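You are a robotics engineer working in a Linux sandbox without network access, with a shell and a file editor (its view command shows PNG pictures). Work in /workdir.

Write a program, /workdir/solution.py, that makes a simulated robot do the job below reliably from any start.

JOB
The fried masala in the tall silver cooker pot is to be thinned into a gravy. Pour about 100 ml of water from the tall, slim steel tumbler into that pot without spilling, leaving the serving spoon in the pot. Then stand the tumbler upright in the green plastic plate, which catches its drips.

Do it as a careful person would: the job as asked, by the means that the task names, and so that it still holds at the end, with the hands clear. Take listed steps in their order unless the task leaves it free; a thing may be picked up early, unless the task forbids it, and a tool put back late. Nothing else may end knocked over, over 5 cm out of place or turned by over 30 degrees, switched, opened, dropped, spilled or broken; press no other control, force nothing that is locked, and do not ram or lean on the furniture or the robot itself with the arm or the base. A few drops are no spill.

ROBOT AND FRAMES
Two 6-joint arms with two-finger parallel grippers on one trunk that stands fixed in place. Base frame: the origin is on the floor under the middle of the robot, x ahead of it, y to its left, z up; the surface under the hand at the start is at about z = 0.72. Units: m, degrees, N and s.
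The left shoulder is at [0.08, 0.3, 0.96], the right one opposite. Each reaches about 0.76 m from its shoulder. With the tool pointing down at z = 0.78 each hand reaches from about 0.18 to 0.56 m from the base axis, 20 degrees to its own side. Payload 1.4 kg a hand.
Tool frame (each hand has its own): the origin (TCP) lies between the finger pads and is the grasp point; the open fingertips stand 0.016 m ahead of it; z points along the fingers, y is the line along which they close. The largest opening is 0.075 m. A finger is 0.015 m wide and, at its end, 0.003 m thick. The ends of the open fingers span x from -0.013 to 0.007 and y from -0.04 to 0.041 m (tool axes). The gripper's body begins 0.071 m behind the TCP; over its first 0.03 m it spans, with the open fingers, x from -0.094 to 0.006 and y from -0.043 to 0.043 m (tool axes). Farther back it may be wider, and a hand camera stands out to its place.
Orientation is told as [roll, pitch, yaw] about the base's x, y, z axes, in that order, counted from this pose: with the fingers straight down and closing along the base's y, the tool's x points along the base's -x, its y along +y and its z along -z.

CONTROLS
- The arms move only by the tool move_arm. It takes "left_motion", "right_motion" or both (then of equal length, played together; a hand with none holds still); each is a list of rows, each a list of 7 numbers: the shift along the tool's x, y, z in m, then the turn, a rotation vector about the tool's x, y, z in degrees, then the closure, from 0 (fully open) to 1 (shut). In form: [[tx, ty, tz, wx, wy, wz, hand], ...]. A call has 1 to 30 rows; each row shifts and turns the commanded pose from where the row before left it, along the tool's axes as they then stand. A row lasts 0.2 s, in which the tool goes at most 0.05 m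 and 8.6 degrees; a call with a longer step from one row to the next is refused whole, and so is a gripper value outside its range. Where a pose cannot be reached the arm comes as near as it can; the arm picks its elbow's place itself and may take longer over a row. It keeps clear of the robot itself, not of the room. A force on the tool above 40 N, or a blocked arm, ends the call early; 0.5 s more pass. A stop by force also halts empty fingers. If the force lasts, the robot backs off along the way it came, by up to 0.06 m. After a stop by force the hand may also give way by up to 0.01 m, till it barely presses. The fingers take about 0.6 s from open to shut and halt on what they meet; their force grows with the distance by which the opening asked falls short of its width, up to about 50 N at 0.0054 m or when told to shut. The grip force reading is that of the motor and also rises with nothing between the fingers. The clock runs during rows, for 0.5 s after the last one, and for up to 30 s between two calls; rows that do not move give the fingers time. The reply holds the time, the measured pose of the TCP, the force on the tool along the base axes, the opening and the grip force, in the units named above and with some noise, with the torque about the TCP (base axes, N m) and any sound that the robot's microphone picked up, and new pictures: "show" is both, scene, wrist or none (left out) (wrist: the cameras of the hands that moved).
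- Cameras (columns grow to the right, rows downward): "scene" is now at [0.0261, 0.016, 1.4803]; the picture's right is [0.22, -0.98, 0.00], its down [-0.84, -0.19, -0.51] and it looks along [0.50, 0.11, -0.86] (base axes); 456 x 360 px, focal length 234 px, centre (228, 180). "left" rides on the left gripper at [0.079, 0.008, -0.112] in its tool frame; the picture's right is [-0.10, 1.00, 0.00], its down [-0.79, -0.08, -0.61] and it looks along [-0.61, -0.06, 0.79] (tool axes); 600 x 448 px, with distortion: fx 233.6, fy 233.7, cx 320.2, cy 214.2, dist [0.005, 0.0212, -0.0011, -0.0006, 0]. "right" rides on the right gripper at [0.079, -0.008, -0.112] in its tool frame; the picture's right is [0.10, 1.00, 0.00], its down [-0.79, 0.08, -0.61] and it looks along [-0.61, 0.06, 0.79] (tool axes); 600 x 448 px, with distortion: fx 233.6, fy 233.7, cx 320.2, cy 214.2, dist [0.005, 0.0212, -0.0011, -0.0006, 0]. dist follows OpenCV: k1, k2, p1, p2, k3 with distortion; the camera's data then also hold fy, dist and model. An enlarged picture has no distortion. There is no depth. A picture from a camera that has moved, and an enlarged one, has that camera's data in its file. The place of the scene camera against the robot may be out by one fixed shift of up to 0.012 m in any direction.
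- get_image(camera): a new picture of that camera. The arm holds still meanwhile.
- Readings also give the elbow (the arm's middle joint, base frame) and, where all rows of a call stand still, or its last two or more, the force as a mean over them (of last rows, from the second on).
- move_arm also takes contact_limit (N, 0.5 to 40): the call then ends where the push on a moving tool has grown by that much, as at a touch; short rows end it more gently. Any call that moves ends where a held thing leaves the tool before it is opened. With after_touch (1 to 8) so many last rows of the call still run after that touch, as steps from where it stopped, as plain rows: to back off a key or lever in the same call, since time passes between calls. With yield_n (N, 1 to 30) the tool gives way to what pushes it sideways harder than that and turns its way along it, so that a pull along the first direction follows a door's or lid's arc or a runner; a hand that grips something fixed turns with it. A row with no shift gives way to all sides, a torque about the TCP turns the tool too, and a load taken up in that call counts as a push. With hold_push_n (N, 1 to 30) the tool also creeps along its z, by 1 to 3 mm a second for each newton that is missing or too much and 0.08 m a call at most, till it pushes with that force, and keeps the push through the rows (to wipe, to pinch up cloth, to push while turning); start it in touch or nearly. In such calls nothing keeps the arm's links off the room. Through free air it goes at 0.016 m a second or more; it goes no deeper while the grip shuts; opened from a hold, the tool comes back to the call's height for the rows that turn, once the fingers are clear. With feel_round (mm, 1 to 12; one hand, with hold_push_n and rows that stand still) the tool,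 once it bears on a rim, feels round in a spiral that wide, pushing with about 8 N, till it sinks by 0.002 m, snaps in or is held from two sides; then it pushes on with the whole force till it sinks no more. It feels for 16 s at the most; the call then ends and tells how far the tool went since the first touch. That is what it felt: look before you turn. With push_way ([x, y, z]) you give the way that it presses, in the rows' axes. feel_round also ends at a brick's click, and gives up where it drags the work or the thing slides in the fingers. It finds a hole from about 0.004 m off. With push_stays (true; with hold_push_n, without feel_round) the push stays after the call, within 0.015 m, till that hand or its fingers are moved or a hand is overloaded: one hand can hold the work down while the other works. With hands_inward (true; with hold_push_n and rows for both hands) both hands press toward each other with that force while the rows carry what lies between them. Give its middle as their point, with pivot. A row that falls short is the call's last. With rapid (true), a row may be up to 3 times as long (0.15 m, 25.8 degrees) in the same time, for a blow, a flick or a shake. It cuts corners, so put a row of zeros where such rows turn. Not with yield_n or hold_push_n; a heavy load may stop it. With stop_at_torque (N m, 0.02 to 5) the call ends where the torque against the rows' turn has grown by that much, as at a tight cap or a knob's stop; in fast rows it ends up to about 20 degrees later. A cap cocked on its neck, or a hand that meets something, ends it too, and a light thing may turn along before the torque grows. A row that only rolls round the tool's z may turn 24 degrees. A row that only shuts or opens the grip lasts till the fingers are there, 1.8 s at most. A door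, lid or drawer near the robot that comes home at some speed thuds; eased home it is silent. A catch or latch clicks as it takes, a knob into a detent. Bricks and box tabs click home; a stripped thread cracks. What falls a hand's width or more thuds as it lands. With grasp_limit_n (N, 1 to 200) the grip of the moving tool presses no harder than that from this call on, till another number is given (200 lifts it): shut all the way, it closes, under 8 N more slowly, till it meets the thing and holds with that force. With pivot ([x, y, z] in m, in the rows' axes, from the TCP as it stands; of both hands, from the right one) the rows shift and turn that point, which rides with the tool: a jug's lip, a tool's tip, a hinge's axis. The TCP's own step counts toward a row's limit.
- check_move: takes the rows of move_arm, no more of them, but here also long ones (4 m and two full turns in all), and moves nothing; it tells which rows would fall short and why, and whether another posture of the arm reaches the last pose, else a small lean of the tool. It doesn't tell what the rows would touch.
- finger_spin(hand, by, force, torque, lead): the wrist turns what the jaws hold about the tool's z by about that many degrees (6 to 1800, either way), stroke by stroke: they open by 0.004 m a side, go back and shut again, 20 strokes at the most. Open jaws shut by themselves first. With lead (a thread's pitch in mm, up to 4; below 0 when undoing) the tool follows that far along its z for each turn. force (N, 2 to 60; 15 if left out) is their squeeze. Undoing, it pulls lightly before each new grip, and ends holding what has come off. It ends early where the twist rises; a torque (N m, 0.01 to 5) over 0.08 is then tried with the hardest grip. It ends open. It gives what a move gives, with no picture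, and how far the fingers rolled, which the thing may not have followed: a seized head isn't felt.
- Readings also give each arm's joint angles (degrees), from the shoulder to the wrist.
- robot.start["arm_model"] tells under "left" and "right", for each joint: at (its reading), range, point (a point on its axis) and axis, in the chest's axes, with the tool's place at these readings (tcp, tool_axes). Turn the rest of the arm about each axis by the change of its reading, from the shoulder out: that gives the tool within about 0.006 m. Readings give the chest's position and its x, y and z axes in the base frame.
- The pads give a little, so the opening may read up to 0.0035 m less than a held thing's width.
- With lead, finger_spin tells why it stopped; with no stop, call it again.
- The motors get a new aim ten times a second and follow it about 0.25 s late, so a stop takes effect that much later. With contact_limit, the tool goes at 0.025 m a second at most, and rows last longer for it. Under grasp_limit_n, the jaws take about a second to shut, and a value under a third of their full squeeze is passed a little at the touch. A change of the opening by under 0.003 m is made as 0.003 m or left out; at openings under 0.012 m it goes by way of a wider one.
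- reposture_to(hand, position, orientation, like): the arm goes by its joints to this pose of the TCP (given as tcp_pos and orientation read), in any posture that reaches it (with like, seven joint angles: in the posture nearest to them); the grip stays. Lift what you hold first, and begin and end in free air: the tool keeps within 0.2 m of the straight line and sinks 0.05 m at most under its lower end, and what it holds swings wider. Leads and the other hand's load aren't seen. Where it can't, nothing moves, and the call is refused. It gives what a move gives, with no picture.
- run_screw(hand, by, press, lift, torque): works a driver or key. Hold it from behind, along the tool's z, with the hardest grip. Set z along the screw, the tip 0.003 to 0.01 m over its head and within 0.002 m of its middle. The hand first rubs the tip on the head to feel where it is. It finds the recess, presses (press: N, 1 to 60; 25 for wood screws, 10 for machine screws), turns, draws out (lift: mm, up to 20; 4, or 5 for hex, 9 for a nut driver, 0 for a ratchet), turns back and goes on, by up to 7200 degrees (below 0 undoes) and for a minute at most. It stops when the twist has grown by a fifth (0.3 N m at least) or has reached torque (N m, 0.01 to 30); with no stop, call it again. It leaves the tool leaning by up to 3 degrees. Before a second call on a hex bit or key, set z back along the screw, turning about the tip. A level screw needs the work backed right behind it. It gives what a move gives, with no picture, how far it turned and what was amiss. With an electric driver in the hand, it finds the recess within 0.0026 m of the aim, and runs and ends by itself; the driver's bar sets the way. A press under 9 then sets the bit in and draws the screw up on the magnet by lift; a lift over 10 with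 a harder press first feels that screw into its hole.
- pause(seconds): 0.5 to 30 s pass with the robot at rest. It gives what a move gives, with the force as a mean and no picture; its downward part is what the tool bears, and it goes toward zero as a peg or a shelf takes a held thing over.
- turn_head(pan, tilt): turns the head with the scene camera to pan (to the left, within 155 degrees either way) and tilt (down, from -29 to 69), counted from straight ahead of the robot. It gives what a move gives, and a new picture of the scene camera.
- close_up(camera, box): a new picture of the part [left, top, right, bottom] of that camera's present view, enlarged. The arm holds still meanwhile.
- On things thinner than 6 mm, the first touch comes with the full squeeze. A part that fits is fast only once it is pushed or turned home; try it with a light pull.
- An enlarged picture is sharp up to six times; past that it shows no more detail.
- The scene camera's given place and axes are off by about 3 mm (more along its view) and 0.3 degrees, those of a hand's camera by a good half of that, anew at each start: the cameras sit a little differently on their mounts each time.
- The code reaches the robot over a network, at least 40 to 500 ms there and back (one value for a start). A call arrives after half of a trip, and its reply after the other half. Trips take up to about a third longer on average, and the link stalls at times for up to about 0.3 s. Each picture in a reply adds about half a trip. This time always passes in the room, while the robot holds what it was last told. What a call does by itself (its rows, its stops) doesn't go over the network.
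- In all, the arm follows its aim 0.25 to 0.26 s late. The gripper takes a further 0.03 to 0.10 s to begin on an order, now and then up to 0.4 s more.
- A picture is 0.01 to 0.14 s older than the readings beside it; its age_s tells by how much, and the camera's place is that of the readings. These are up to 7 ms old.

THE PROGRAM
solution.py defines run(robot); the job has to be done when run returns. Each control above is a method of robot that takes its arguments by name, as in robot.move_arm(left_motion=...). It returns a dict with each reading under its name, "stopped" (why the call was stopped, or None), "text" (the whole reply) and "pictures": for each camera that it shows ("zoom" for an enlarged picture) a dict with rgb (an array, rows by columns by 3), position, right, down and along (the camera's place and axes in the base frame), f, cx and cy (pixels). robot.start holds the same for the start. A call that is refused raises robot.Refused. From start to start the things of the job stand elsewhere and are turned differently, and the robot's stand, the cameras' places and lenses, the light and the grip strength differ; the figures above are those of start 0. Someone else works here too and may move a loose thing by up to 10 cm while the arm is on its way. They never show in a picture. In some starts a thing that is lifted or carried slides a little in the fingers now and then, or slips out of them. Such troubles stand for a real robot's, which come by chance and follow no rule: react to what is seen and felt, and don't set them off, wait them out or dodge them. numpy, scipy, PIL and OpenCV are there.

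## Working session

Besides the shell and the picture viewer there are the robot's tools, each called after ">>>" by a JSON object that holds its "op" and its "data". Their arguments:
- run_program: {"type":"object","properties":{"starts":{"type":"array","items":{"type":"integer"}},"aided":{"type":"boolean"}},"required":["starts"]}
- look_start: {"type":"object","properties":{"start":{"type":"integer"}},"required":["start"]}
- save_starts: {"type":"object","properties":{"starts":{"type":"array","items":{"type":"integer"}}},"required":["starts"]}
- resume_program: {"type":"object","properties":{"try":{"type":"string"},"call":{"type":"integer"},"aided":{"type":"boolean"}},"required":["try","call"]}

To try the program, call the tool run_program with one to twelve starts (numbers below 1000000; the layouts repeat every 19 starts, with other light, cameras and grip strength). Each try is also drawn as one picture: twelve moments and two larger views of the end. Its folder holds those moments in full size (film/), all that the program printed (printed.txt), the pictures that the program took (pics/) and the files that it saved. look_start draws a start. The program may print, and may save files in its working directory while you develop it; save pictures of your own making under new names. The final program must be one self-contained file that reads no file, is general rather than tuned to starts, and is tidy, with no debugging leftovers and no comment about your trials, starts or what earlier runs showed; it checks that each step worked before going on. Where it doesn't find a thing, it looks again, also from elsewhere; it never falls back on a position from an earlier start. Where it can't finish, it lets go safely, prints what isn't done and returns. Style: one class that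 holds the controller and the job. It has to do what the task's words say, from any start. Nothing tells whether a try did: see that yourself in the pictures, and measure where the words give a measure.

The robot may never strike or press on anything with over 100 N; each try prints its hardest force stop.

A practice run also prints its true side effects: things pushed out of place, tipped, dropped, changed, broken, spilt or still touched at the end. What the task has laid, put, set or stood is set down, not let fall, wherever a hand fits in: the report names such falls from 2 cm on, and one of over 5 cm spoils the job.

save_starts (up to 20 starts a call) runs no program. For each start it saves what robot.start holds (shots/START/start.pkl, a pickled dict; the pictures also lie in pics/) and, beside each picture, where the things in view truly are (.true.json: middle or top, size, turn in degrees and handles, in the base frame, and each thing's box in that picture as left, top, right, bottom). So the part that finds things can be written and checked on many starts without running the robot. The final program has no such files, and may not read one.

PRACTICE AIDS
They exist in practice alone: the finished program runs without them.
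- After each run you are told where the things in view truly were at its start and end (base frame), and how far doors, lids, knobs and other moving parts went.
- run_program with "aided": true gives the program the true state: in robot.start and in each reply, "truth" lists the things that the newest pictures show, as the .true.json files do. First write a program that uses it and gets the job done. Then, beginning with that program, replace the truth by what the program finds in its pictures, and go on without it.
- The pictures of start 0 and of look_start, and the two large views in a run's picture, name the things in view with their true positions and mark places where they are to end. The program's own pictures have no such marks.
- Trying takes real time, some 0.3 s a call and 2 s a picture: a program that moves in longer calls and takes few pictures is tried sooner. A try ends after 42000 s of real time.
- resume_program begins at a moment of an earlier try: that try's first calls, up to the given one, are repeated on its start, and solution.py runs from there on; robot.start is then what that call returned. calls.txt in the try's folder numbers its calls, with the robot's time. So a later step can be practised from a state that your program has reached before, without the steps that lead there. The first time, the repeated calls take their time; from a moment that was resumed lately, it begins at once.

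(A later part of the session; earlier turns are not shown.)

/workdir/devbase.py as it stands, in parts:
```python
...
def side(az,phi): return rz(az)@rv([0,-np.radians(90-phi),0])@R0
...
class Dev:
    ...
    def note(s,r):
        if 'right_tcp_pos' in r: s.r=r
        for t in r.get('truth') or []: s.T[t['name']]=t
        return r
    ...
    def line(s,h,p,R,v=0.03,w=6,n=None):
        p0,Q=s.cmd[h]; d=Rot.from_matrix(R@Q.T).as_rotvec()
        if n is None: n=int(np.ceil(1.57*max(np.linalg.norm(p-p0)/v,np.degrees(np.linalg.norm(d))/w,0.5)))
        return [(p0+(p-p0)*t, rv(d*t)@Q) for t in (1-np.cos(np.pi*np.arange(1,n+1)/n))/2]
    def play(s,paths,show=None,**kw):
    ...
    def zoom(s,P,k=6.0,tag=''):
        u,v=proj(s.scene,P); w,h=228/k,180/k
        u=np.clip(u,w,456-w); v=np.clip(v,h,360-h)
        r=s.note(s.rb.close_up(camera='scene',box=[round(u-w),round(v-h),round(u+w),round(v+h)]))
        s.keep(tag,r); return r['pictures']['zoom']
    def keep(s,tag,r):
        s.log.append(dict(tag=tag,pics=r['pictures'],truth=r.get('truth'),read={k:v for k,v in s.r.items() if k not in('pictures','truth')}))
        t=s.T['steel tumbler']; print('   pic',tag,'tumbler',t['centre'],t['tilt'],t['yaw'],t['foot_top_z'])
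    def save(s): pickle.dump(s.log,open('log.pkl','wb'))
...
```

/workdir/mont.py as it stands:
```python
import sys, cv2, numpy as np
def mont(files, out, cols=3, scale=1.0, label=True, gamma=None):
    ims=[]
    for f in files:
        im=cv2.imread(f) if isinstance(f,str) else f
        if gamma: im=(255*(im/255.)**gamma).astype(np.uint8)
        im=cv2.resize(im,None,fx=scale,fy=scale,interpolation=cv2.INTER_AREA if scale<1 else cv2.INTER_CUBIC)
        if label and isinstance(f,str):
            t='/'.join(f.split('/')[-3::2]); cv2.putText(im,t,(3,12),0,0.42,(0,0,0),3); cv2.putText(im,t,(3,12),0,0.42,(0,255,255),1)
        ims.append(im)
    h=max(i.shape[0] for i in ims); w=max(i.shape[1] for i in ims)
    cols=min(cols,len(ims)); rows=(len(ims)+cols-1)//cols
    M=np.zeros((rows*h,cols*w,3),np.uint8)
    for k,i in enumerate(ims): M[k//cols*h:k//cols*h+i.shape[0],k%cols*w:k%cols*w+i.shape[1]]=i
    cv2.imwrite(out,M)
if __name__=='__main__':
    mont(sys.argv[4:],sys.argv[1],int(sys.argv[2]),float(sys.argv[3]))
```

```bash
cd /workdir; grep -v "^down\|pic lz" runs/004_start3/printed.txt | cut -c1-215 | head -75; ls runs/004_start3/pics | grep -v json | tr '\n' ' '
```

```text
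   pic stand tumbler [0.523, -0.022, 0.784] 0 -20.0 [0.72, 0.848]
pre0 t=11.4 p=[ 0.4284 -0.0796  0.8872] err=[-0.3 -1.   1.2] rot=[-0.1  0.1 -0.1] F=[-1.5, -1.4, 1.6] w=0.0749 g=0.0 q=[30.8, 10.0, 0.0, 143.0, -37.8, 89.9, -0.1]
pre t=13.4 p=[ 0.4694 -0.0542  0.7967] err=[-2.2 -1.3  0.7] rot=[-0.3  0.4 -0.1] F=[-3.1, -1.5, 3.3] w=0.0749 g=0.0 q=[31.0, 36.9, 0.0, 133.2, -54.6, 90.1, 0.0]
   pic pre tumbler [0.523, -0.022, 0.784] 0 -20.0 [0.72, 0.848]
at t=16.3 p=[ 0.5231 -0.0202  0.7883] err=[0.1 1.8 6.3] rot=[ 0.2 -0.6  0. ] F=[-2.4, -1.8, 2.0] w=0.0749 g=0.1 q=[31.2, 46.0, 0.0, 116.6, -48.2, 90.2, 0.0]
   pic at tumbler [0.523, -0.022, 0.784] 0 -20.0 [0.72, 0.848]
shut t=18.6 p=[ 0.5236 -0.0218  0.7865] err=[0.6 0.2 4.5] rot=[ 0.1 -0.4 -0.4] F=[-2.3, -2.0, 2.7] w=0.0616 g=39.8 q=[31.1, 46.2, 0.0, 116.6, -48.3, 90.5, 0.1]
   pic shut tumbler [0.522, -0.021, 0.785] 1 -20.0 [0.72, 0.849]
lift t=21.7 p=[ 0.5124 -0.028   0.8192] err=[-10.6  -6.  -26.8] rot=[-2.4  4.  -0.2] F=[4.1, 2.1, -4.2] w=0.0616 g=40.1 q=[31.1, 38.1, 0.0, 119.9, -42.3, 90.2, 0.1]
   pic lift tumbler [0.51, -0.027, 0.816] 1 -20.0 [0.751, 0.881]
   text: ['right hand out of reach, approached as far as the arm can: row 14 (row 14: the arm is stretched; short by 0.007 m and 1.0 degrees)']
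over t=28.4 p=[0.6317 0.1156 0.9461] err=[-14.3 -17.4 -33.7] rot=[-2.9  4.8 -2.6] F=[-2.5, -2.0, -1.6] w=0.0616 g=40.0 q=[32.1, 72.4, 0.0, 19.3, 25.8, 70.7, -9.5]
tilt20 t=30.4 p=[0.6306 0.1316 0.9491] err=[-14.7 -15.8 -36. ] rot=[-2.5  4.9 -1.8] F=[-1.6, -2.0, -2.8] w=0.0616 g=40.3 q=[35.0, 70.0, 0.0, 24.8, 21.6, 73.4, -29.8]
   read tilt 19.66 pos err [-0.0004  0.0016 -0.0023]
tilt40 t=32.6 p=[0.6214 0.1364 0.937 ] err=[-14.8 -15.8 -42.7] rot=[-3.   5.2 -1.9] F=[14.2, 11.4, -2.5] w=0.0616 g=40.7 q=[38.6, 63.2, 0.0, 41.6, 12.3, 82.0, -48.8]
   read tilt 40.06 pos err [-0.0001 -0.     -0.0067]
watch t=37.8 p=[0.5258 0.1909 1.1477] err=[-0.2  3.1  3.1] rot=[-0.2 -0.5  0.5] F=[-9.0, 1.3, -8.6] w=0.0749 g=0.0 q=[7.9, 22.1, 0.0, 49.6, 61.3, 70.1, -17.6]
   pic l40 tumbler [0.623, 0.136, 0.932] 41 24.0 [0.854, 1.009]
tilt50 t=40.0 p=[0.6191 0.1383 0.9378] err=[-15.1 -15.6 -40.6] rot=[-3.1  5.3 -1.7] F=[2.5, 2.2, -2.9] w=0.0616 g=39.9 q=[40.1, 61.8, 0.0, 45.7, 9.5, 85.7, -58.2]
   read tilt 49.97 pos err [-0.0003  0.0004  0.0024]
   pic l50 tumbler [0.621, 0.138, 0.934] 51 31.0 [0.859, 1.009]
tilt56 t=42.1 p=[0.6198 0.1374 0.9303] err=[-15.6 -15.4 -41. ] rot=[-3.1  5.2 -1.7] F=[9.7, 8.5, -2.6] w=0.0616 g=40.8 q=[41.0, 61.1, 0.0, 50.8, 3.6, 89.3, -63.0]
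   read tilt 56.11 pos err [-0.0005  0.0002 -0.0004]
watch t=43.9 p=[0.4827 0.2212 1.1018] err=[ 0.9 -0.1 -1.4] rot=[0.5 0.4 0.1] F=[5.3, -0.4, 2.5] w=0.0749 g=0.0 q=[1.1, -4.6, 0.0, 102.3, 22.0, 60.7, -15.8]
   pic l56 tumbler [0.622, 0.136, 0.927] 58 34.0 [0.855, 0.999]
tilt60 t=46.0 p=[0.6221 0.1383 0.9321] err=[-14.2 -14.  -36.8] rot=[-2.6  4.7 -1.4] F=[6.8, 5.8, -1.5] w=0.0616 g=40.4 q=[41.4, 60.9, 0.0, 52.9, -0.1, 91.0, -66.3]
   read tilt 60.17 pos err [0.0015 0.0013 0.0045]
   pic l60 tumbler [0.625, 0.137, 0.929] 62 36.0 [0.859, 0.999]
tilt63 t=48.2 p=[0.6193 0.1351 0.9222] err=[-15.6 -15.9 -39.8] rot=[-3.   5.3 -1.8] F=[-0.7, -0.5, -2.7] w=0.0616 g=40.2 q=[42.0, 60.8, 0.0, 55.2, -1.6, 93.3, -68.5]
   read tilt 62.8 pos err [-0.0013 -0.0019 -0.0031]
   pic l63 tumbler [0.622, 0.133, 0.92] 64 37.0 [0.852, 0.988]
tilt66 t=50.3 p=[0.6224 0.1367 0.928 ] err=[-13.7 -16.3 -35.1] rot=[-2.7  4.9 -1.4] F=[1.7, 1.6, -2.4] w=0.0616 g=39.8 q=[42.1, 60.8, 0.0, 56.3, -4.8, 93.8, -71.5]
   read tilt 66.12 pos err [ 0.0019 -0.0004  0.0047]
   pic l66 tumbler [0.625, 0.135, 0.926] 68 40.0 [0.86, 0.992]
   pic r66 tumbler [0.625, 0.135, 0.926] 68 40.0 [0.86, 0.992]
tilt69 t=53.0 p=[0.6211 0.139  0.9318] err=[-12.8 -14.6 -25.2] rot=[-2.1  4.1 -1.3] F=[8.1, 6.9, -1.0] w=0.0614 g=39.8 q=[42.8, 60.7, 0.0, 57.4, -7.3, 96.0, -73.8]
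   read tilt 69.3 pos err [0.0009 0.0017 0.0099]
   pic l69 tumbler [0.624, 0.137, 0.93] 71 41.0 [0.867, 0.994]
tilt72 t=55.2 p=[0.62   0.1386 0.9309] err=[-12.6 -13.6 -14.9] rot=[-1.4  3.4 -1.7] F=[0.4, 0.1, -0.7] w=0.0614 g=39.6 q=[43.4, 60.7, 0.0, 58.9, -9.7, 98.0, -76.1]
   read tilt 72.25 pos err [0.0002 0.001  0.0103]
   pic l72 tumbler [0.623, 0.136, 0.931] 74 43.0 [0.87, 0.992]
tilt75 t=57.4 p=[0.6196 0.1379 0.9223] err=[-12.2 -13.8 -11.7] rot=[-1.4  2.8 -1.8] F=[1.4, 0.9, 0.3] w=0.0614 g=39.4 q=[43.6, 61.5, 0.0, 60.5, -12.6, 98.9, -79.4]
   read tilt 75.49 pos err [ 0.0004 -0.0001  0.0031]
   pic l75 tumbler [0.623, 0.135, 0.923] 77 46.0 [0.865, 0.981]
   pic r75 tumbler [0.623, 0.135, 0.923] 77 46.0 [0.864, 0.981]
tilt78 t=60.0 p=[0.6204 0.1392 0.9204] err=[-10.2 -13.1  -9.1] rot=[-1.   2.4 -1.4] F=[0.6, -0.1, 2.6] w=0.0614 g=39.4 q=[43.8, 62.3, 0.0, 61.1, -15.1, 99.6, -81.8]
   read tilt 78.11 pos err [0.002  0.0007 0.0027]
   pic l78 tumbler [0.624, 0.137, 0.922] 80 48.0 [0.866, 0.978]
tilt65 t=62.3 p=[0.6158 0.1372 0.9013] err=[-14.9 -13.  -31.5] rot=[-2.5  3.  -1.5] F=[2.7, 3.1, -3.3] w=0.0614 g=39.4 q=[42.6, 62.3, 0.0, 57.7, -5.5, 94.7, -70.9]
   read tilt 65.36 pos err [-0.0048  0.0001 -0.0224]
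   pic l65 tumbler [0.617, 0.137, 0.899] 67 40.0 [0.833, 0.966]
tilt40 t=65.6 p=[0.6234 0.1374 0.956 ] err=[-13.  -12.  -19.2] rot=[-1.9  2.1 -1.8] F=[0.6, 1.5, -2.5] w=0.0614 g=39.6 q=[38.6, 62.6, 0.0, 39.8, 13.2, 82.1, -48.6]
   read tilt 40.43 pos err [0.0019 0.001  0.0123]
watch t=68.3 p=[0.5278 0.1926 1.166 ] err=[-1.1  3.   2.5] rot=[-0.5 -0.7  0.1] F=[-8.2, 0.8, -7.4] w=0.0749 g=0.1 q=[7.6, 27.9, 0.0, 35.4, 69.9, 70.0, -17.7]
   pic l40 tumbler [0.623, 0.139, 0.952] 42 24.0 [0.874, 1.03]
   text: ['right hand out of reach, approached as far as the arm can: row 8 (row 8: the arm is stretched; short by 0.002 m and 3.0 degrees)']
tilt0 t=71.5 p=[0.6337 0.1299 0.9705] err=[-14.4  -9.6  -1.7] rot=[-11.8 -14.2   3. ] F=[-4.4, -3.2, -0.6] w=0.0614 g=39.0 q=[34.8, 71.6, 0.0, 17.7, 25.3, 73.9, -28.1]
   read tilt 19.07 pos err [-0.0017  0.0029  0.0175]
low t=88.5 p=[ 0.5543 -0.1779  0.7908] err=[ 41.8 -51.8  12.8] rot=[-11.7 -12.1   3.6] F=[3.6, 0.5, -4.4] w=0.0614 g=39.0 q=[13.9, 41.2, 0.0, 124.4, -49.6, 90.2, -0.2]
   pic low tumbler [0.553, -0.178, 0.789] 1 -37.0 [0.724, 0.854]
   pic down tumbler [0.571, -0.175, 0.788] 0 -36.0 [0.724, 0.853]
open t=97.7 p=[ 0.5745 -0.178   0.7872] err=[ 62.  -51.9  44.2] rot=[-10.2 -17.    3.2] F=[-3.6, -0.1, 3.6] w=0.0749 g=0.2 q=[13.1, 46.4, 0.0, 121.8, -57.1, 89.1, -0.2]
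back t=99.5 p=[ 0.4875 -0.1994  0.7938] err=[ 52.7 -54.4  10.8] rot=[-11.1 -13.3   3.1] F=[1.4, 0.2, -3.8] w=0.0749 g=0.0 q=[16.1, 44.9, 0.0, 146.3, -86.7, 94.0, -13.5]
   pic end tumbler [0.571, -0.175, 0.788] 0 -36.0 [0.724, 0.852]
000_left.png 000_right.png 000_scene.png 001_scene.png 005_zoom.png 007_right.png 009_right.png 010_right.png 012_right.png 022_left.png 023_zoom.png 025_left.png 026_zoom.png 030_left.png 031_zoom.png 033_left.png 034_zoom.png 037_left.png 038_zoom.png 040_left.png 041_zoom.png 042_right.png 044_left.png 046_zoom.png 048_left.png 049_zoom.png 051_left.png 052_zoom.png 053_right.png 056_left.png 057_zoom.png 059_left.png 060_zoom.png 065_left.png 066_zoom.png 076_zoom.png 085_zoom.png 089_zoom.png 
```

```bash
cd /workdir; P=runs/004_start3/pics; python3 mont.py pics/a.png 4 0.75 $P/0{23,26,31,34,38,41,46,49,52,57,60,66}_zoom.png;  python3 mont.py pics/b.png 3 0.9 $P/0{22,40,51}_left.png $P/0{12,42,53}_right.png
```

```text
(no output)
```

View /workdir/pics/a.png

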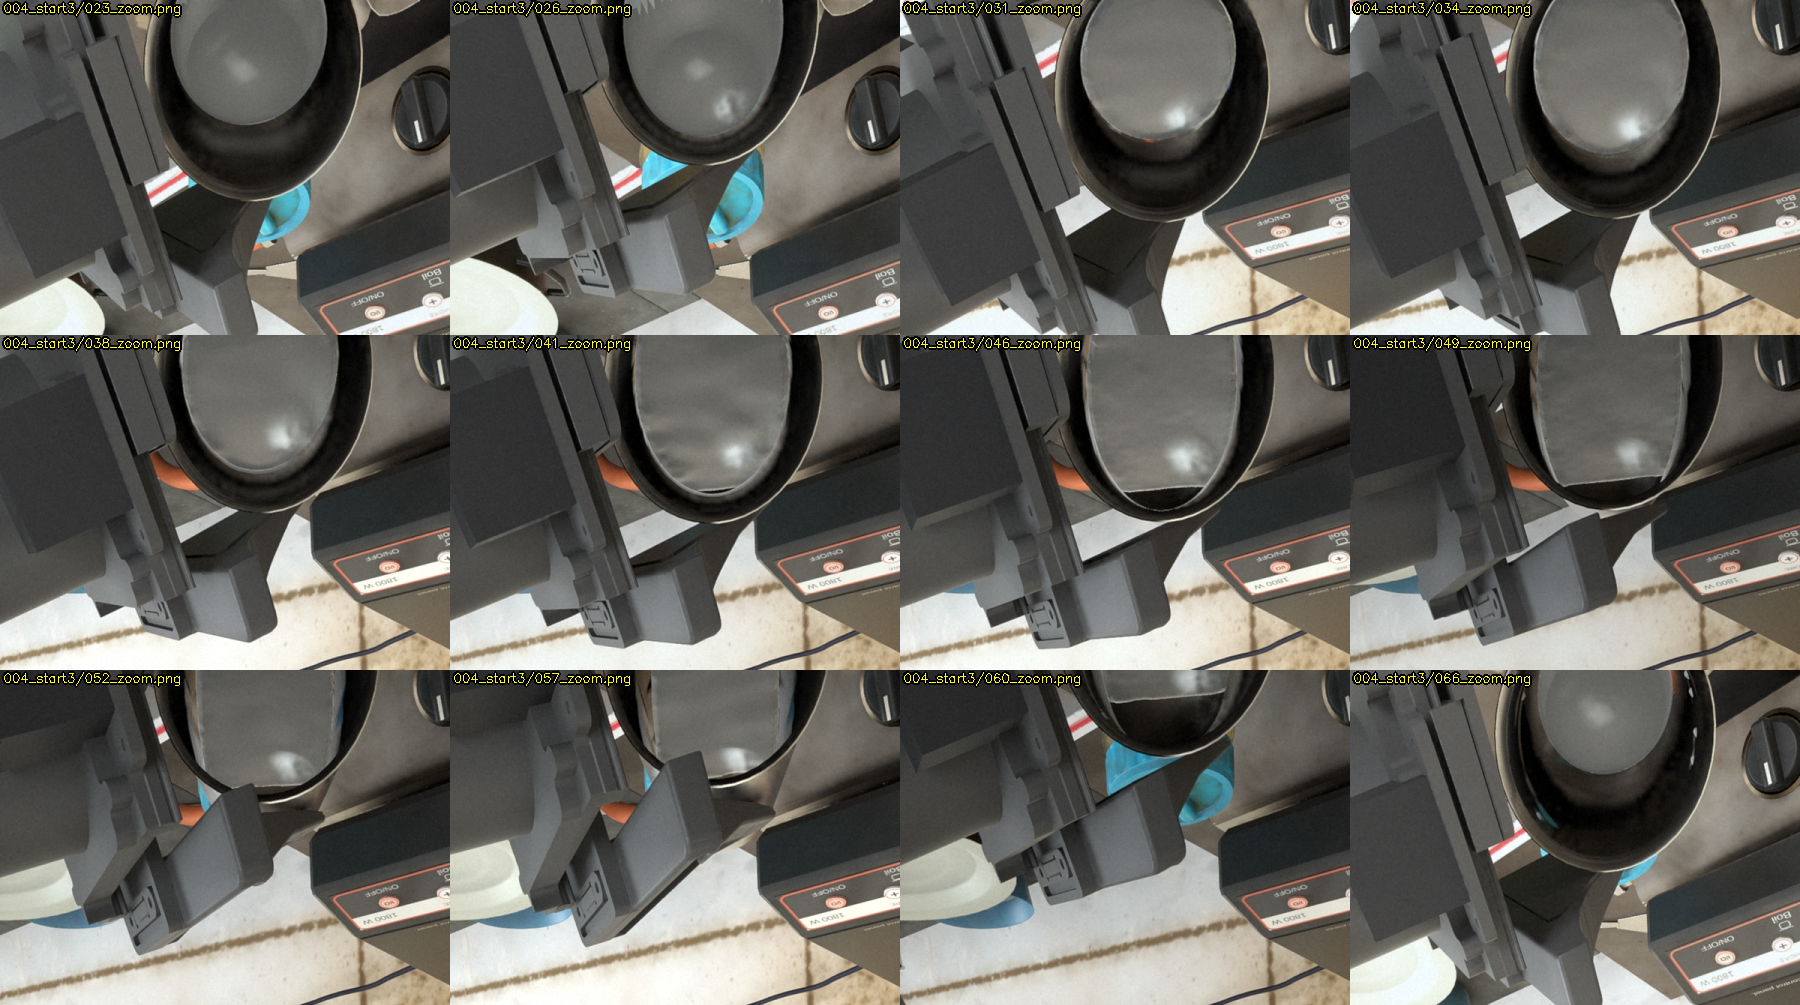

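View /workdir/pics/b.png

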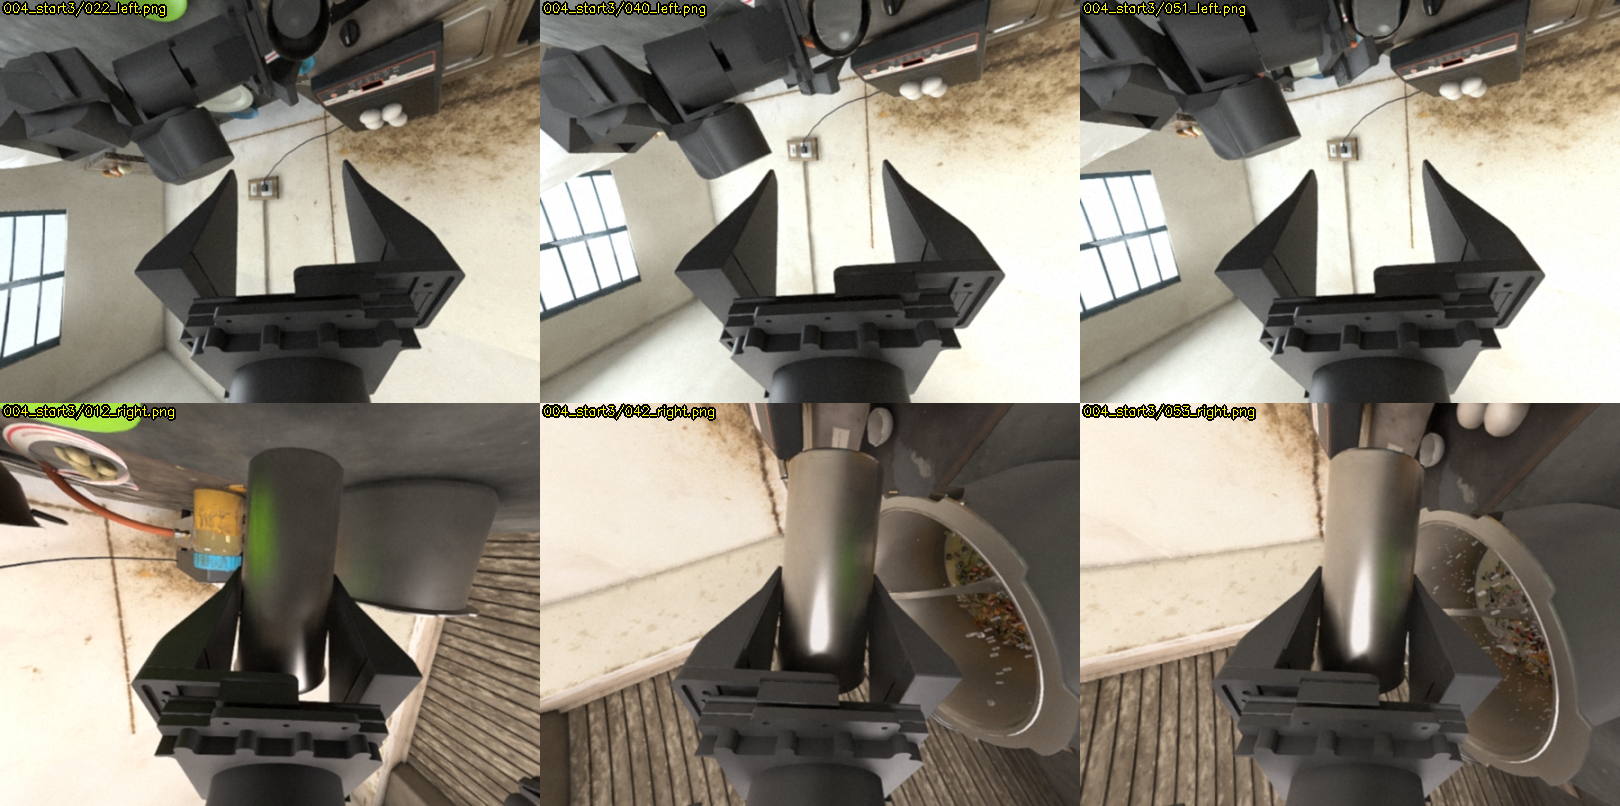

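```bash
cd /workdir; cat > e3.py <<'E'
def run(robot):
    d=Dev(robot)
    try: job(d)
    finally: d.save()
def job(d):
    up=np.array([0,0,0.07])
    d.play({h:d.line(h,d.cmd[h][0]+up,d.cmd[h][1],v=0.04) for h in('left','right')})
    d.play({'left':d.line('left',np.array([0.33,0.5,1.02]),side(35,60),v=0.045,w=8),'right':d.line('right',np.array([0.45,-0.47,0.99]),side(-22,45),v=0.045,w=8)})
    r=d.note(d.rb.turn_head(pan=0,tilt=52)); d.scene=r['pictures']['scene']; d.keep('scene',r)
    f=d.scene['f']
    c=np.array(d.T['steel tumbler']['centre']); pot=np.array(d.T['pressure cooker pot']['centre']); plate=np.array(d.T['green plastic plate']['centre'])
    d.zoom([0.56,0,0.8],380/f,'area')
    d.zoom(c,6,'tumbler')
    d.zoom(pot+[0,0,0.03],850/f,'pot')
    d.zoom(plate,850/f,'plate')
E
cat devbase.py e3.py > solution.py
```

```text
(no output)
```

>>> {"op": "run_program", "data": {"starts": [0,1,2,3,4,5,6,7,8,9], "aided": true}}

```text
start 0: the program ran to its end; ended at 9 s after 7 calls; force stops 0; side effects: none; picture: runs/005_start0/film.png
truly, at the start (base frame, m): steel tumbler middle [0.542, 0.008, 0.784], turned 51.0 degrees; pressure cooker pot middle [0.58, 0.25, 0.788], turned 90.0 degrees; green plastic plate middle [0.539, -0.197, 0.729], turned -37.0 degrees; steel serving spoon middle [0.597, 0.282, 0.812], turned 61.0 degrees; eggshell half middle [0.729, 0.109, 0.732], turned -150.0 degrees; aluminium cover plate middle [0.808, -0.265, 0.801], turned -90.0 degrees; eggshell half middle [0.776, 0.189, 0.732], turned 110.0 degrees; eggshell half middle [0.763, 0.143, 0.732], turned 160.0 degrees; black iron pot middle [0.808, -0.265, 0.764], turned -90.0 degrees; spent match middle [0.725, 0.06, 0.721], turned -35.0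 degrees
truly, at the end (base frame, m): steel tumbler middle [0.542, 0.008, 0.784], turned 51.0 degrees; pressure cooker pot middle [0.58, 0.25, 0.788], turned 90.0 degrees; green plastic plate middle [0.539, -0.197, 0.729], turned -37.0 degrees; steel mixing bowl middle [0.78, -0.57, 0.751], turned -90.0 degrees; steel serving spoon middle [0.597, 0.282, 0.812], turned 61.0 degrees
   pic scene tumbler [0.542, 0.008, 0.784] 0 51.0 [0.72, 0.848]
   pic area tumbler [0.542, 0.008, 0.784] 0 51.0 [0.72, 0.848]
   pic tumbler tumbler [0.542, 0.008, 0.784] 0 51.0 [0.72, 0.848]
   pic pot tumbler [0.542, 0.008, 0.784] 0 51.0 [0.72, 0.848]
   pic plate tumbler [0.542, 0.008, 0.784] 0 51.0 [0.72, 0.848]

start 1: the program ran to its end; ended at 5 s after 7 calls; force stops 0; side effects: none; picture: runs/005_start1/film.png
truly, at the start (base frame, m): steel tumbler middle [0.64, -0.043, 0.784], turned 133.0 degrees; pressure cooker pot middle [0.58, 0.15, 0.788], turned 90.0 degrees; green plastic plate middle [0.475, -0.247, 0.729], turned -1.0 degrees; steel serving spoon middle [0.597, 0.182, 0.812], turned 61.0 degrees; matchbox middle [0.772, 0.378, 0.727], turned -42.0 degrees; aluminium cover plate middle [0.808, -0.365, 0.801], turned -90.0 degrees; open soya chunk packet middle [0.785, -0.196, 0.734]; soya chunk middle [0.789, -0.204, 0.728], turned 108.0 degrees; black iron pot middle [0.808, -0.365, 0.764], turned -90.0 degrees
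truly, at the end (base frame, m): steel tumbler middle [0.64, -0.043, 0.784], turned 133.0 degrees; pressure cooker pot middle [0.58, 0.15, 0.788], turned 90.0 degrees; green plastic plate middle [0.475, -0.247, 0.729], turned -1.0 degrees; aluminium cover plate middle [0.808, -0.365, 0.801], turned -90.0 degrees; black iron pot middle [0.808, -0.365, 0.764], turned -90.0 degrees
   pic scene tumbler [0.64, -0.043, 0.784] 0 133.0 [0.72, 0.848]
   pic area tumbler [0.64, -0.043, 0.784] 0 133.0 [0.72, 0.848]
   pic tumbler tumbler [0.64, -0.043, 0.784] 0 133.0 [0.72, 0.848]
   pic pot tumbler [0.64, -0.043, 0.784] 0 133.0 [0.72, 0.848]
   pic plate tumbler [0.64, -0.043, 0.784] 0 133.0 [0.72, 0.848]

start 2: the program ran to its end; ended at 6 s after 7 calls; force stops 0; side effects: none; picture: runs/005_start2/film.png
truly, at the start (base frame, m): steel tumbler middle [0.678, -0.045, 0.784], turned -119.0 degrees; pressure cooker pot middle [0.58, 0.2, 0.788], turned 90.0 degrees; green plastic plate middle [0.492, -0.173, 0.729], turned -167.0 degrees; steel serving spoon middle [0.597, 0.232, 0.812], turned 61.0 degrees; aluminium cover plate middle [0.808, -0.315, 0.801], turned -90.0 degrees; matchbox middle [0.772, 0.428, 0.727], turned -42.0 degrees; black iron pot middle [0.808, -0.315, 0.764], turned -90.0 degrees; eggshell half middle [0.729, 0.059, 0.732], turned -150.0 degrees; eggshell half middle [0.776, 0.139, 0.732], turned 110.0 degrees; soya chunk middle [0.789, -0.154, 0.728], turned 108.0 degrees; open soya chunk packet middle [0.785, -0.146, 0.734]; eggshell half middle [0.763, 0.093, 0.732], turned 160.0 degrees
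truly, at the end (base frame, m): steel tumbler middle [0.678, -0.045, 0.784], turned -119.0 degrees; pressure cooker pot middle [0.58, 0.2, 0.788], turned 90.0 degrees; green plastic plate middle [0.492, -0.173, 0.729], turned -167.0 degrees; aluminium cover plate middle [0.808, -0.315, 0.801], turned -90.0 degrees; steel mixing bowl middle [0.78, -0.62, 0.751], turned -90.0 degrees
   pic scene tumbler [0.678, -0.045, 0.784] 0 -119.0 [0.72, 0.848]
   pic area tumbler [0.678, -0.045, 0.784] 0 -119.0 [0.72, 0.848]
   pic tumbler tumbler [0.678, -0.045, 0.784] 0 -119.0 [0.72, 0.848]
   pic pot tumbler [0.678, -0.045, 0.784] 0 -119.0 [0.72, 0.848]
   pic plate tumbler [0.678, -0.045, 0.784] 0 -119.0 [0.72, 0.848]

start 3: the program ran to its end; ended at 7 s after 7 calls; force stops 0; side effects: none; picture: runs/005_start3/film.png
truly, at the start (base frame, m): steel tumbler middle [0.523, -0.022, 0.784], turned -20.0 degrees; pressure cooker pot middle [0.58, 0.2, 0.788], turned 90.0 degrees; green plastic plate middle [0.56, -0.178, 0.729], turned -167.0 degrees; steel serving spoon middle [0.597, 0.232, 0.812], turned 61.0 degrees; aluminium cover plate middle [0.808, -0.315, 0.801], turned -90.0 degrees; matchbox middle [0.772, 0.428, 0.727], turned -42.0 degrees; black iron pot middle [0.808, -0.315, 0.764], turned -90.0 degrees; soya chunk middle [0.769, -0.132, 0.728], turned -171.0 degrees; eggshell half middle [0.729, 0.059, 0.732], turned -150.0 degrees; eggshell half middle [0.776, 0.139, 0.732], turned 110.0 degrees; soya chunk middle [0.789, -0.154, 0.728], turned 108.0 degrees; open soya chunk packet middle [0.785, -0.146, 0.734]; eggshell half middle [0.763, 0.093, 0.732], turned 160.0 degrees
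truly, at the end (base frame, m): steel tumbler middle [0.523, -0.022, 0.784], turned -20.0 degrees; pressure cooker pot middle [0.58, 0.2, 0.788], turned 90.0 degrees; green plastic plate middle [0.56, -0.178, 0.729], turned -167.0 degrees; aluminium cover plate middle [0.808, -0.315, 0.801], turned -90.0 degrees; steel mixing bowl middle [0.78, -0.62, 0.751], turned -90.0 degrees
   pic scene tumbler [0.523, -0.022, 0.784] 0 -20.0 [0.72, 0.848]
   pic area tumbler [0.523, -0.022, 0.784] 0 -20.0 [0.72, 0.848]
   pic tumbler tumbler [0.523, -0.022, 0.784] 0 -20.0 [0.72, 0.848]
   pic pot tumbler [0.523, -0.022, 0.784] 0 -20.0 [0.72, 0.848]
   pic plate tumbler [0.523, -0.022, 0.784] 0 -20.0 [0.72, 0.848]

start 4: the program ran to its end; ended at 8 s after 7 calls; force stops 0; side effects: none; picture: runs/005_start4/film.png
truly, at the start (base frame, m): steel tumbler middle [0.649, -0.09, 0.784], turned -159.0 degrees; pressure cooker pot middle [0.58, 0.15, 0.788], turned 90.0 degrees; green plastic plate middle [0.533, -0.307, 0.729], turned 110.0 degrees; steel serving spoon middle [0.597, 0.182, 0.812], turned 61.0 degrees; matchbox middle [0.772, 0.378, 0.727], turned -42.0 degrees; aluminium cover plate middle [0.808, -0.365, 0.801], turned -90.0 degrees; open soya chunk packet middle [0.785, -0.196, 0.734]; soya chunk middle [0.789, -0.204, 0.728], turned 108.0 degrees; black iron pot middle [0.808, -0.365, 0.764], turned -90.0 degrees
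truly, at the end (base frame, m): steel tumbler middle [0.649, -0.09, 0.784], turned -159.0 degrees; pressure cooker pot middle [0.58, 0.15, 0.788], turned 90.0 degrees; green plastic plate middle [0.533, -0.307, 0.729], turned 110.0 degrees; aluminium cover plate middle [0.808, -0.365, 0.801], turned -90.0 degrees; black iron pot middle [0.808, -0.365, 0.764], turned -90.0 degrees
   pic scene tumbler [0.649, -0.09, 0.784] 0 -159.0 [0.72, 0.848]
   pic area tumbler [0.649, -0.09, 0.784] 0 -159.0 [0.72, 0.848]
   pic tumbler tumbler [0.649, -0.09, 0.784] 0 -159.0 [0.72, 0.848]
   pic pot tumbler [0.649, -0.09, 0.784] 0 -159.0 [0.72, 0.848]
   pic plate tumbler [0.649, -0.09, 0.784] 0 -159.0 [0.72, 0.848]

start 5: the program ran to its end; ended at 8 s after 7 calls; force stops 0; side effects: none; picture: runs/005_start5/film.png
truly, at the start (base frame, m): steel tumbler middle [0.51, -0.008, 0.784], turned -112.0 degrees; pressure cooker pot middle [0.58, 0.2, 0.788], turned 90.0 degrees; green plastic plate middle [0.533, -0.204, 0.729], turned -70.0 degrees; steel serving spoon middle [0.597, 0.232, 0.812], turned 61.0 degrees; aluminium cover plate middle [0.808, -0.315, 0.801], turned -90.0 degrees; matchbox middle [0.772, 0.428, 0.727], turned -42.0 degrees; black iron pot middle [0.808, -0.315, 0.764], turned -90.0 degrees; eggshell half middle [0.729, 0.059, 0.732], turned -150.0 degrees; eggshell half middle [0.776, 0.139, 0.732], turned 110.0 degrees; soya chunk middle [0.769, -0.132, 0.728], turned -171.0 degrees; soya chunk middle [0.789, -0.154, 0.728], turned 108.0 degrees; open soya chunk packet middle [0.785, -0.146, 0.734]; eggshell half middle [0.763, 0.093, 0.732], turned 160.0 degrees
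truly, at the end (base frame, m): steel tumbler middle [0.51, -0.008, 0.784], turned -112.0 degrees; pressure cooker pot middle [0.58, 0.2, 0.788], turned 90.0 degrees; green plastic plate middle [0.533, -0.204, 0.729], turned -70.0 degrees; aluminium cover plate middle [0.808, -0.315, 0.801], turned -90.0 degrees; steel mixing bowl middle [0.78, -0.62, 0.751], turned -90.0 degrees
   pic scene tumbler [0.51, -0.008, 0.784] 0 -112.0 [0.72, 0.848]
   pic area tumbler [0.51, -0.008, 0.784] 0 -112.0 [0.72, 0.848]
   pic tumbler tumbler [0.51, -0.008, 0.784] 0 -112.0 [0.72, 0.848]
   pic pot tumbler [0.51, -0.008, 0.784] 0 -112.0 [0.72, 0.848]
   pic plate tumbler [0.51, -0.008, 0.784] 0 -112.0 [0.72, 0.848]

start 6: the program ran to its end; ended at 7 s after 7 calls; force stops 0; side effects: none; picture: runs/005_start6/film.png
truly, at the start (base frame, m): steel tumbler middle [0.705, 0.012, 0.784], turned 65.0 degrees; pressure cooker pot middle [0.63, 0.25, 0.788], turned 90.0 degrees; green plastic plate middle [0.563, -0.223, 0.729], turned 89.0 degrees; steel serving spoon middle [0.647, 0.282, 0.812], turned 61.0 degrees
truly, at the end (base frame, m): steel tumbler middle [0.705, 0.012, 0.784], turned 65.0 degrees; pressure cooker pot middle [0.63, 0.25, 0.788], turned 90.0 degrees; green plastic plate middle [0.563, -0.223, 0.729], turned 89.0 degrees
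   pic scene tumbler [0.705, 0.012, 0.784] 0 65.0 [0.72, 0.848]
   pic area tumbler [0.705, 0.012, 0.784] 0 65.0 [0.72, 0.848]
   pic tumbler tumbler [0.705, 0.012, 0.784] 0 65.0 [0.72, 0.848]
   pic pot tumbler [0.705, 0.012, 0.784] 0 65.0 [0.72, 0.848]
   pic plate tumbler [0.705, 0.012, 0.784] 0 65.0 [0.72, 0.848]

start 7: the program ran to its end; ended at 5 s after 7 calls; force stops 0; side effects: none; picture: runs/005_start7/film.png
truly, at the start (base frame, m): steel tumbler middle [0.514, -0.024, 0.784], turned -72.0 degrees; pressure cooker pot middle [0.58, 0.2, 0.788], turned 90.0 degrees; green plastic plate middle [0.477, -0.256, 0.729], turned 93.0 degrees; steel serving spoon middle [0.597, 0.232, 0.812], turned 61.0 degrees; aluminium cover plate middle [0.808, -0.315, 0.801], turned -90.0 degrees; matchbox middle [0.772, 0.428, 0.727], turned -42.0 degrees; black iron pot middle [0.808, -0.315, 0.764], turned -90.0 degrees; soya chunk middle [0.769, -0.132, 0.728], turned -171.0 degrees; eggshell half middle [0.729, 0.059, 0.732], turned -150.0 degrees; eggshell half middle [0.776, 0.139, 0.732], turned 110.0 degrees; soya chunk middle [0.789, -0.154, 0.728], turned 108.0 degrees; open soya chunk packet middle [0.785, -0.146, 0.734]
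truly, at the end (base frame, m): steel tumbler middle [0.514, -0.024, 0.784], turned -72.0 degrees; pressure cooker pot middle [0.58, 0.2, 0.788], turned 90.0 degrees; green plastic plate middle [0.477, -0.256, 0.729], turned 93.0 degrees; aluminium cover plate middle [0.808, -0.315, 0.801], turned -90.0 degrees; steel mixing bowl middle [0.78, -0.62, 0.751], turned -90.0 degrees; black iron pot middle [0.808, -0.315, 0.764], turned -90.0 degrees
   pic scene tumbler [0.514, -0.024, 0.784] 0 -72.0 [0.72, 0.848]
   pic area tumbler [0.514, -0.024, 0.784] 0 -72.0 [0.72, 0.848]
   pic tumbler tumbler [0.514, -0.024, 0.784] 0 -72.0 [0.72, 0.848]
   pic pot tumbler [0.514, -0.024, 0.784] 0 -72.0 [0.72, 0.848]
   pic plate tumbler [0.514, -0.024, 0.784] 0 -72.0 [0.72, 0.848]

start 8: the program ran to its end; ended at 9 s after 7 calls; force stops 0; side effects: none; picture: runs/005_start8/film.png
truly, at the start (base frame, m): steel tumbler middle [0.53, -0.03, 0.784], turned 132.0 degrees; pressure cooker pot middle [0.58, 0.2, 0.788], turned 90.0 degrees; green plastic plate middle [0.532, -0.263, 0.729], turned 154.0 degrees; steel serving spoon middle [0.597, 0.232, 0.812], turned 61.0 degrees; aluminium cover plate middle [0.808, -0.315, 0.801], turned -90.0 degrees; matchbox middle [0.772, 0.428, 0.727], turned -42.0 degrees; black iron pot middle [0.808, -0.315, 0.764], turned -90.0 degrees; eggshell half middle [0.729, 0.059, 0.732], turned -150.0 degrees; eggshell half middle [0.776, 0.139, 0.732], turned 110.0 degrees; soya chunk middle [0.769, -0.132, 0.728], turned -171.0 degrees; eggshell half middle [0.763, 0.093, 0.732], turned 160.0 degrees; soya chunk middle [0.789, -0.154, 0.728], turned 108.0 degrees; open soya chunk packet middle [0.785,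 -0.146, 0.734]
truly, at the end (base frame, m): steel tumbler middle [0.53, -0.03, 0.784], turned 132.0 degrees; pressure cooker pot middle [0.58, 0.2, 0.788], turned 90.0 degrees; green plastic plate middle [0.532, -0.263, 0.729], turned 154.0 degrees; aluminium cover plate middle [0.808, -0.315, 0.801], turned -90.0 degrees; steel mixing bowl middle [0.78, -0.62, 0.751], turned -90.0 degrees
   pic scene tumbler [0.53, -0.03, 0.784] 0 132.0 [0.72, 0.848]
   pic area tumbler [0.53, -0.03, 0.784] 0 132.0 [0.72, 0.848]
   pic tumbler tumbler [0.53, -0.03, 0.784] 0 132.0 [0.72, 0.848]
   pic pot tumbler [0.53, -0.03, 0.784] 0 132.0 [0.72, 0.848]
   pic plate tumbler [0.53, -0.03, 0.784] 0 132.0 [0.72, 0.848]

start 9: the program ran to its end; ended at 7 s after 7 calls; force stops 0; side effects: none; picture: runs/005_start9/film.png
truly, at the start (base frame, m): steel tumbler middle [0.417, 0.053, 0.784], turned -103.0 degrees; pressure cooker pot middle [0.53, 0.25, 0.788], turned 90.0 degrees; green plastic plate middle [0.537, -0.173, 0.729], turned 15.0 degrees; steel serving spoon middle [0.547, 0.282, 0.812], turned 61.0 degrees; aluminium cover plate middle [0.758, -0.265, 0.801], turned -90.0 degrees; eggshell half middle [0.679, 0.109, 0.732], turned -150.0 degrees; eggshell half middle [0.726, 0.189, 0.732], turned 110.0 degrees; black iron pot middle [0.758, -0.265, 0.764], turned -90.0 degrees; eggshell half middle [0.713, 0.143, 0.732], turned 160.0 degrees; eggshell half middle [0.773, 0.209, 0.732], turned -40.0 degrees; eggshell half middle [0.766, 0.166, 0.732], turned 10.0 degrees; soya chunk middle [0.719, -0.082, 0.728], turned -171.0 degrees; soya chunk middle [0.739, -0.104, 0.728], turned 108.0 degrees; open soya chunk packet middle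 [0.735, -0.096, 0.734]; blue jar lid middle [0.748, 0.061, 0.838], turned -90.0 degrees; eggshell half middle [0.798, 0.281, 0.732], turned -90.0 degrees
truly, at the end (base frame, m): steel tumbler middle [0.417, 0.053, 0.784], turned -103.0 degrees; pressure cooker pot middle [0.53, 0.25, 0.788], turned 90.0 degrees; green plastic plate middle [0.537, -0.173, 0.729], turned 15.0 degrees; steel mixing bowl middle [0.73, -0.57, 0.751], turned -90.0 degrees; steel serving spoon middle [0.547, 0.282, 0.812], turned 61.0 degrees; aluminium cover plate middle [0.758, -0.265, 0.801], turned -90.0 degrees; black iron pot middle [0.758, -0.265, 0.764], turned -90.0 degrees; steel teaspoon middle [0.728, -0.694, 0.722], turned -165.0 degrees
   pic scene tumbler [0.417, 0.053, 0.784] 0 -103.0 [0.72, 0.848]
   pic area tumbler [0.417, 0.053, 0.784] 0 -103.0 [0.72, 0.848]
   pic tumbler tumbler [0.417, 0.053, 0.784] 0 -103.0 [0.72, 0.848]
   pic pot tumbler [0.417, 0.053, 0.784] 0 -103.0 [0.72, 0.848]
   pic plate tumbler [0.417, 0.053, 0.784] 0 -103.0 [0.72, 0.848]
```

```bash
cd /workdir; sed -i "1a _LOG=open('dev.txt','w')\ndef print(*a): _LOG.write(' '.join(map(str,a))+'\\\\n'); _LOG.flush()" devbase.py; head -4 devbase.py; cat devbase.py e3.py > solution.py
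```

```text
import numpy as np, pickle, cv2
_LOG=open('dev.txt','w')
def print(*a): _LOG.write(' '.join(map(str,a))+'\n'); _LOG.flush()
from scipy.spatial.transform import Rotation as Rot
```

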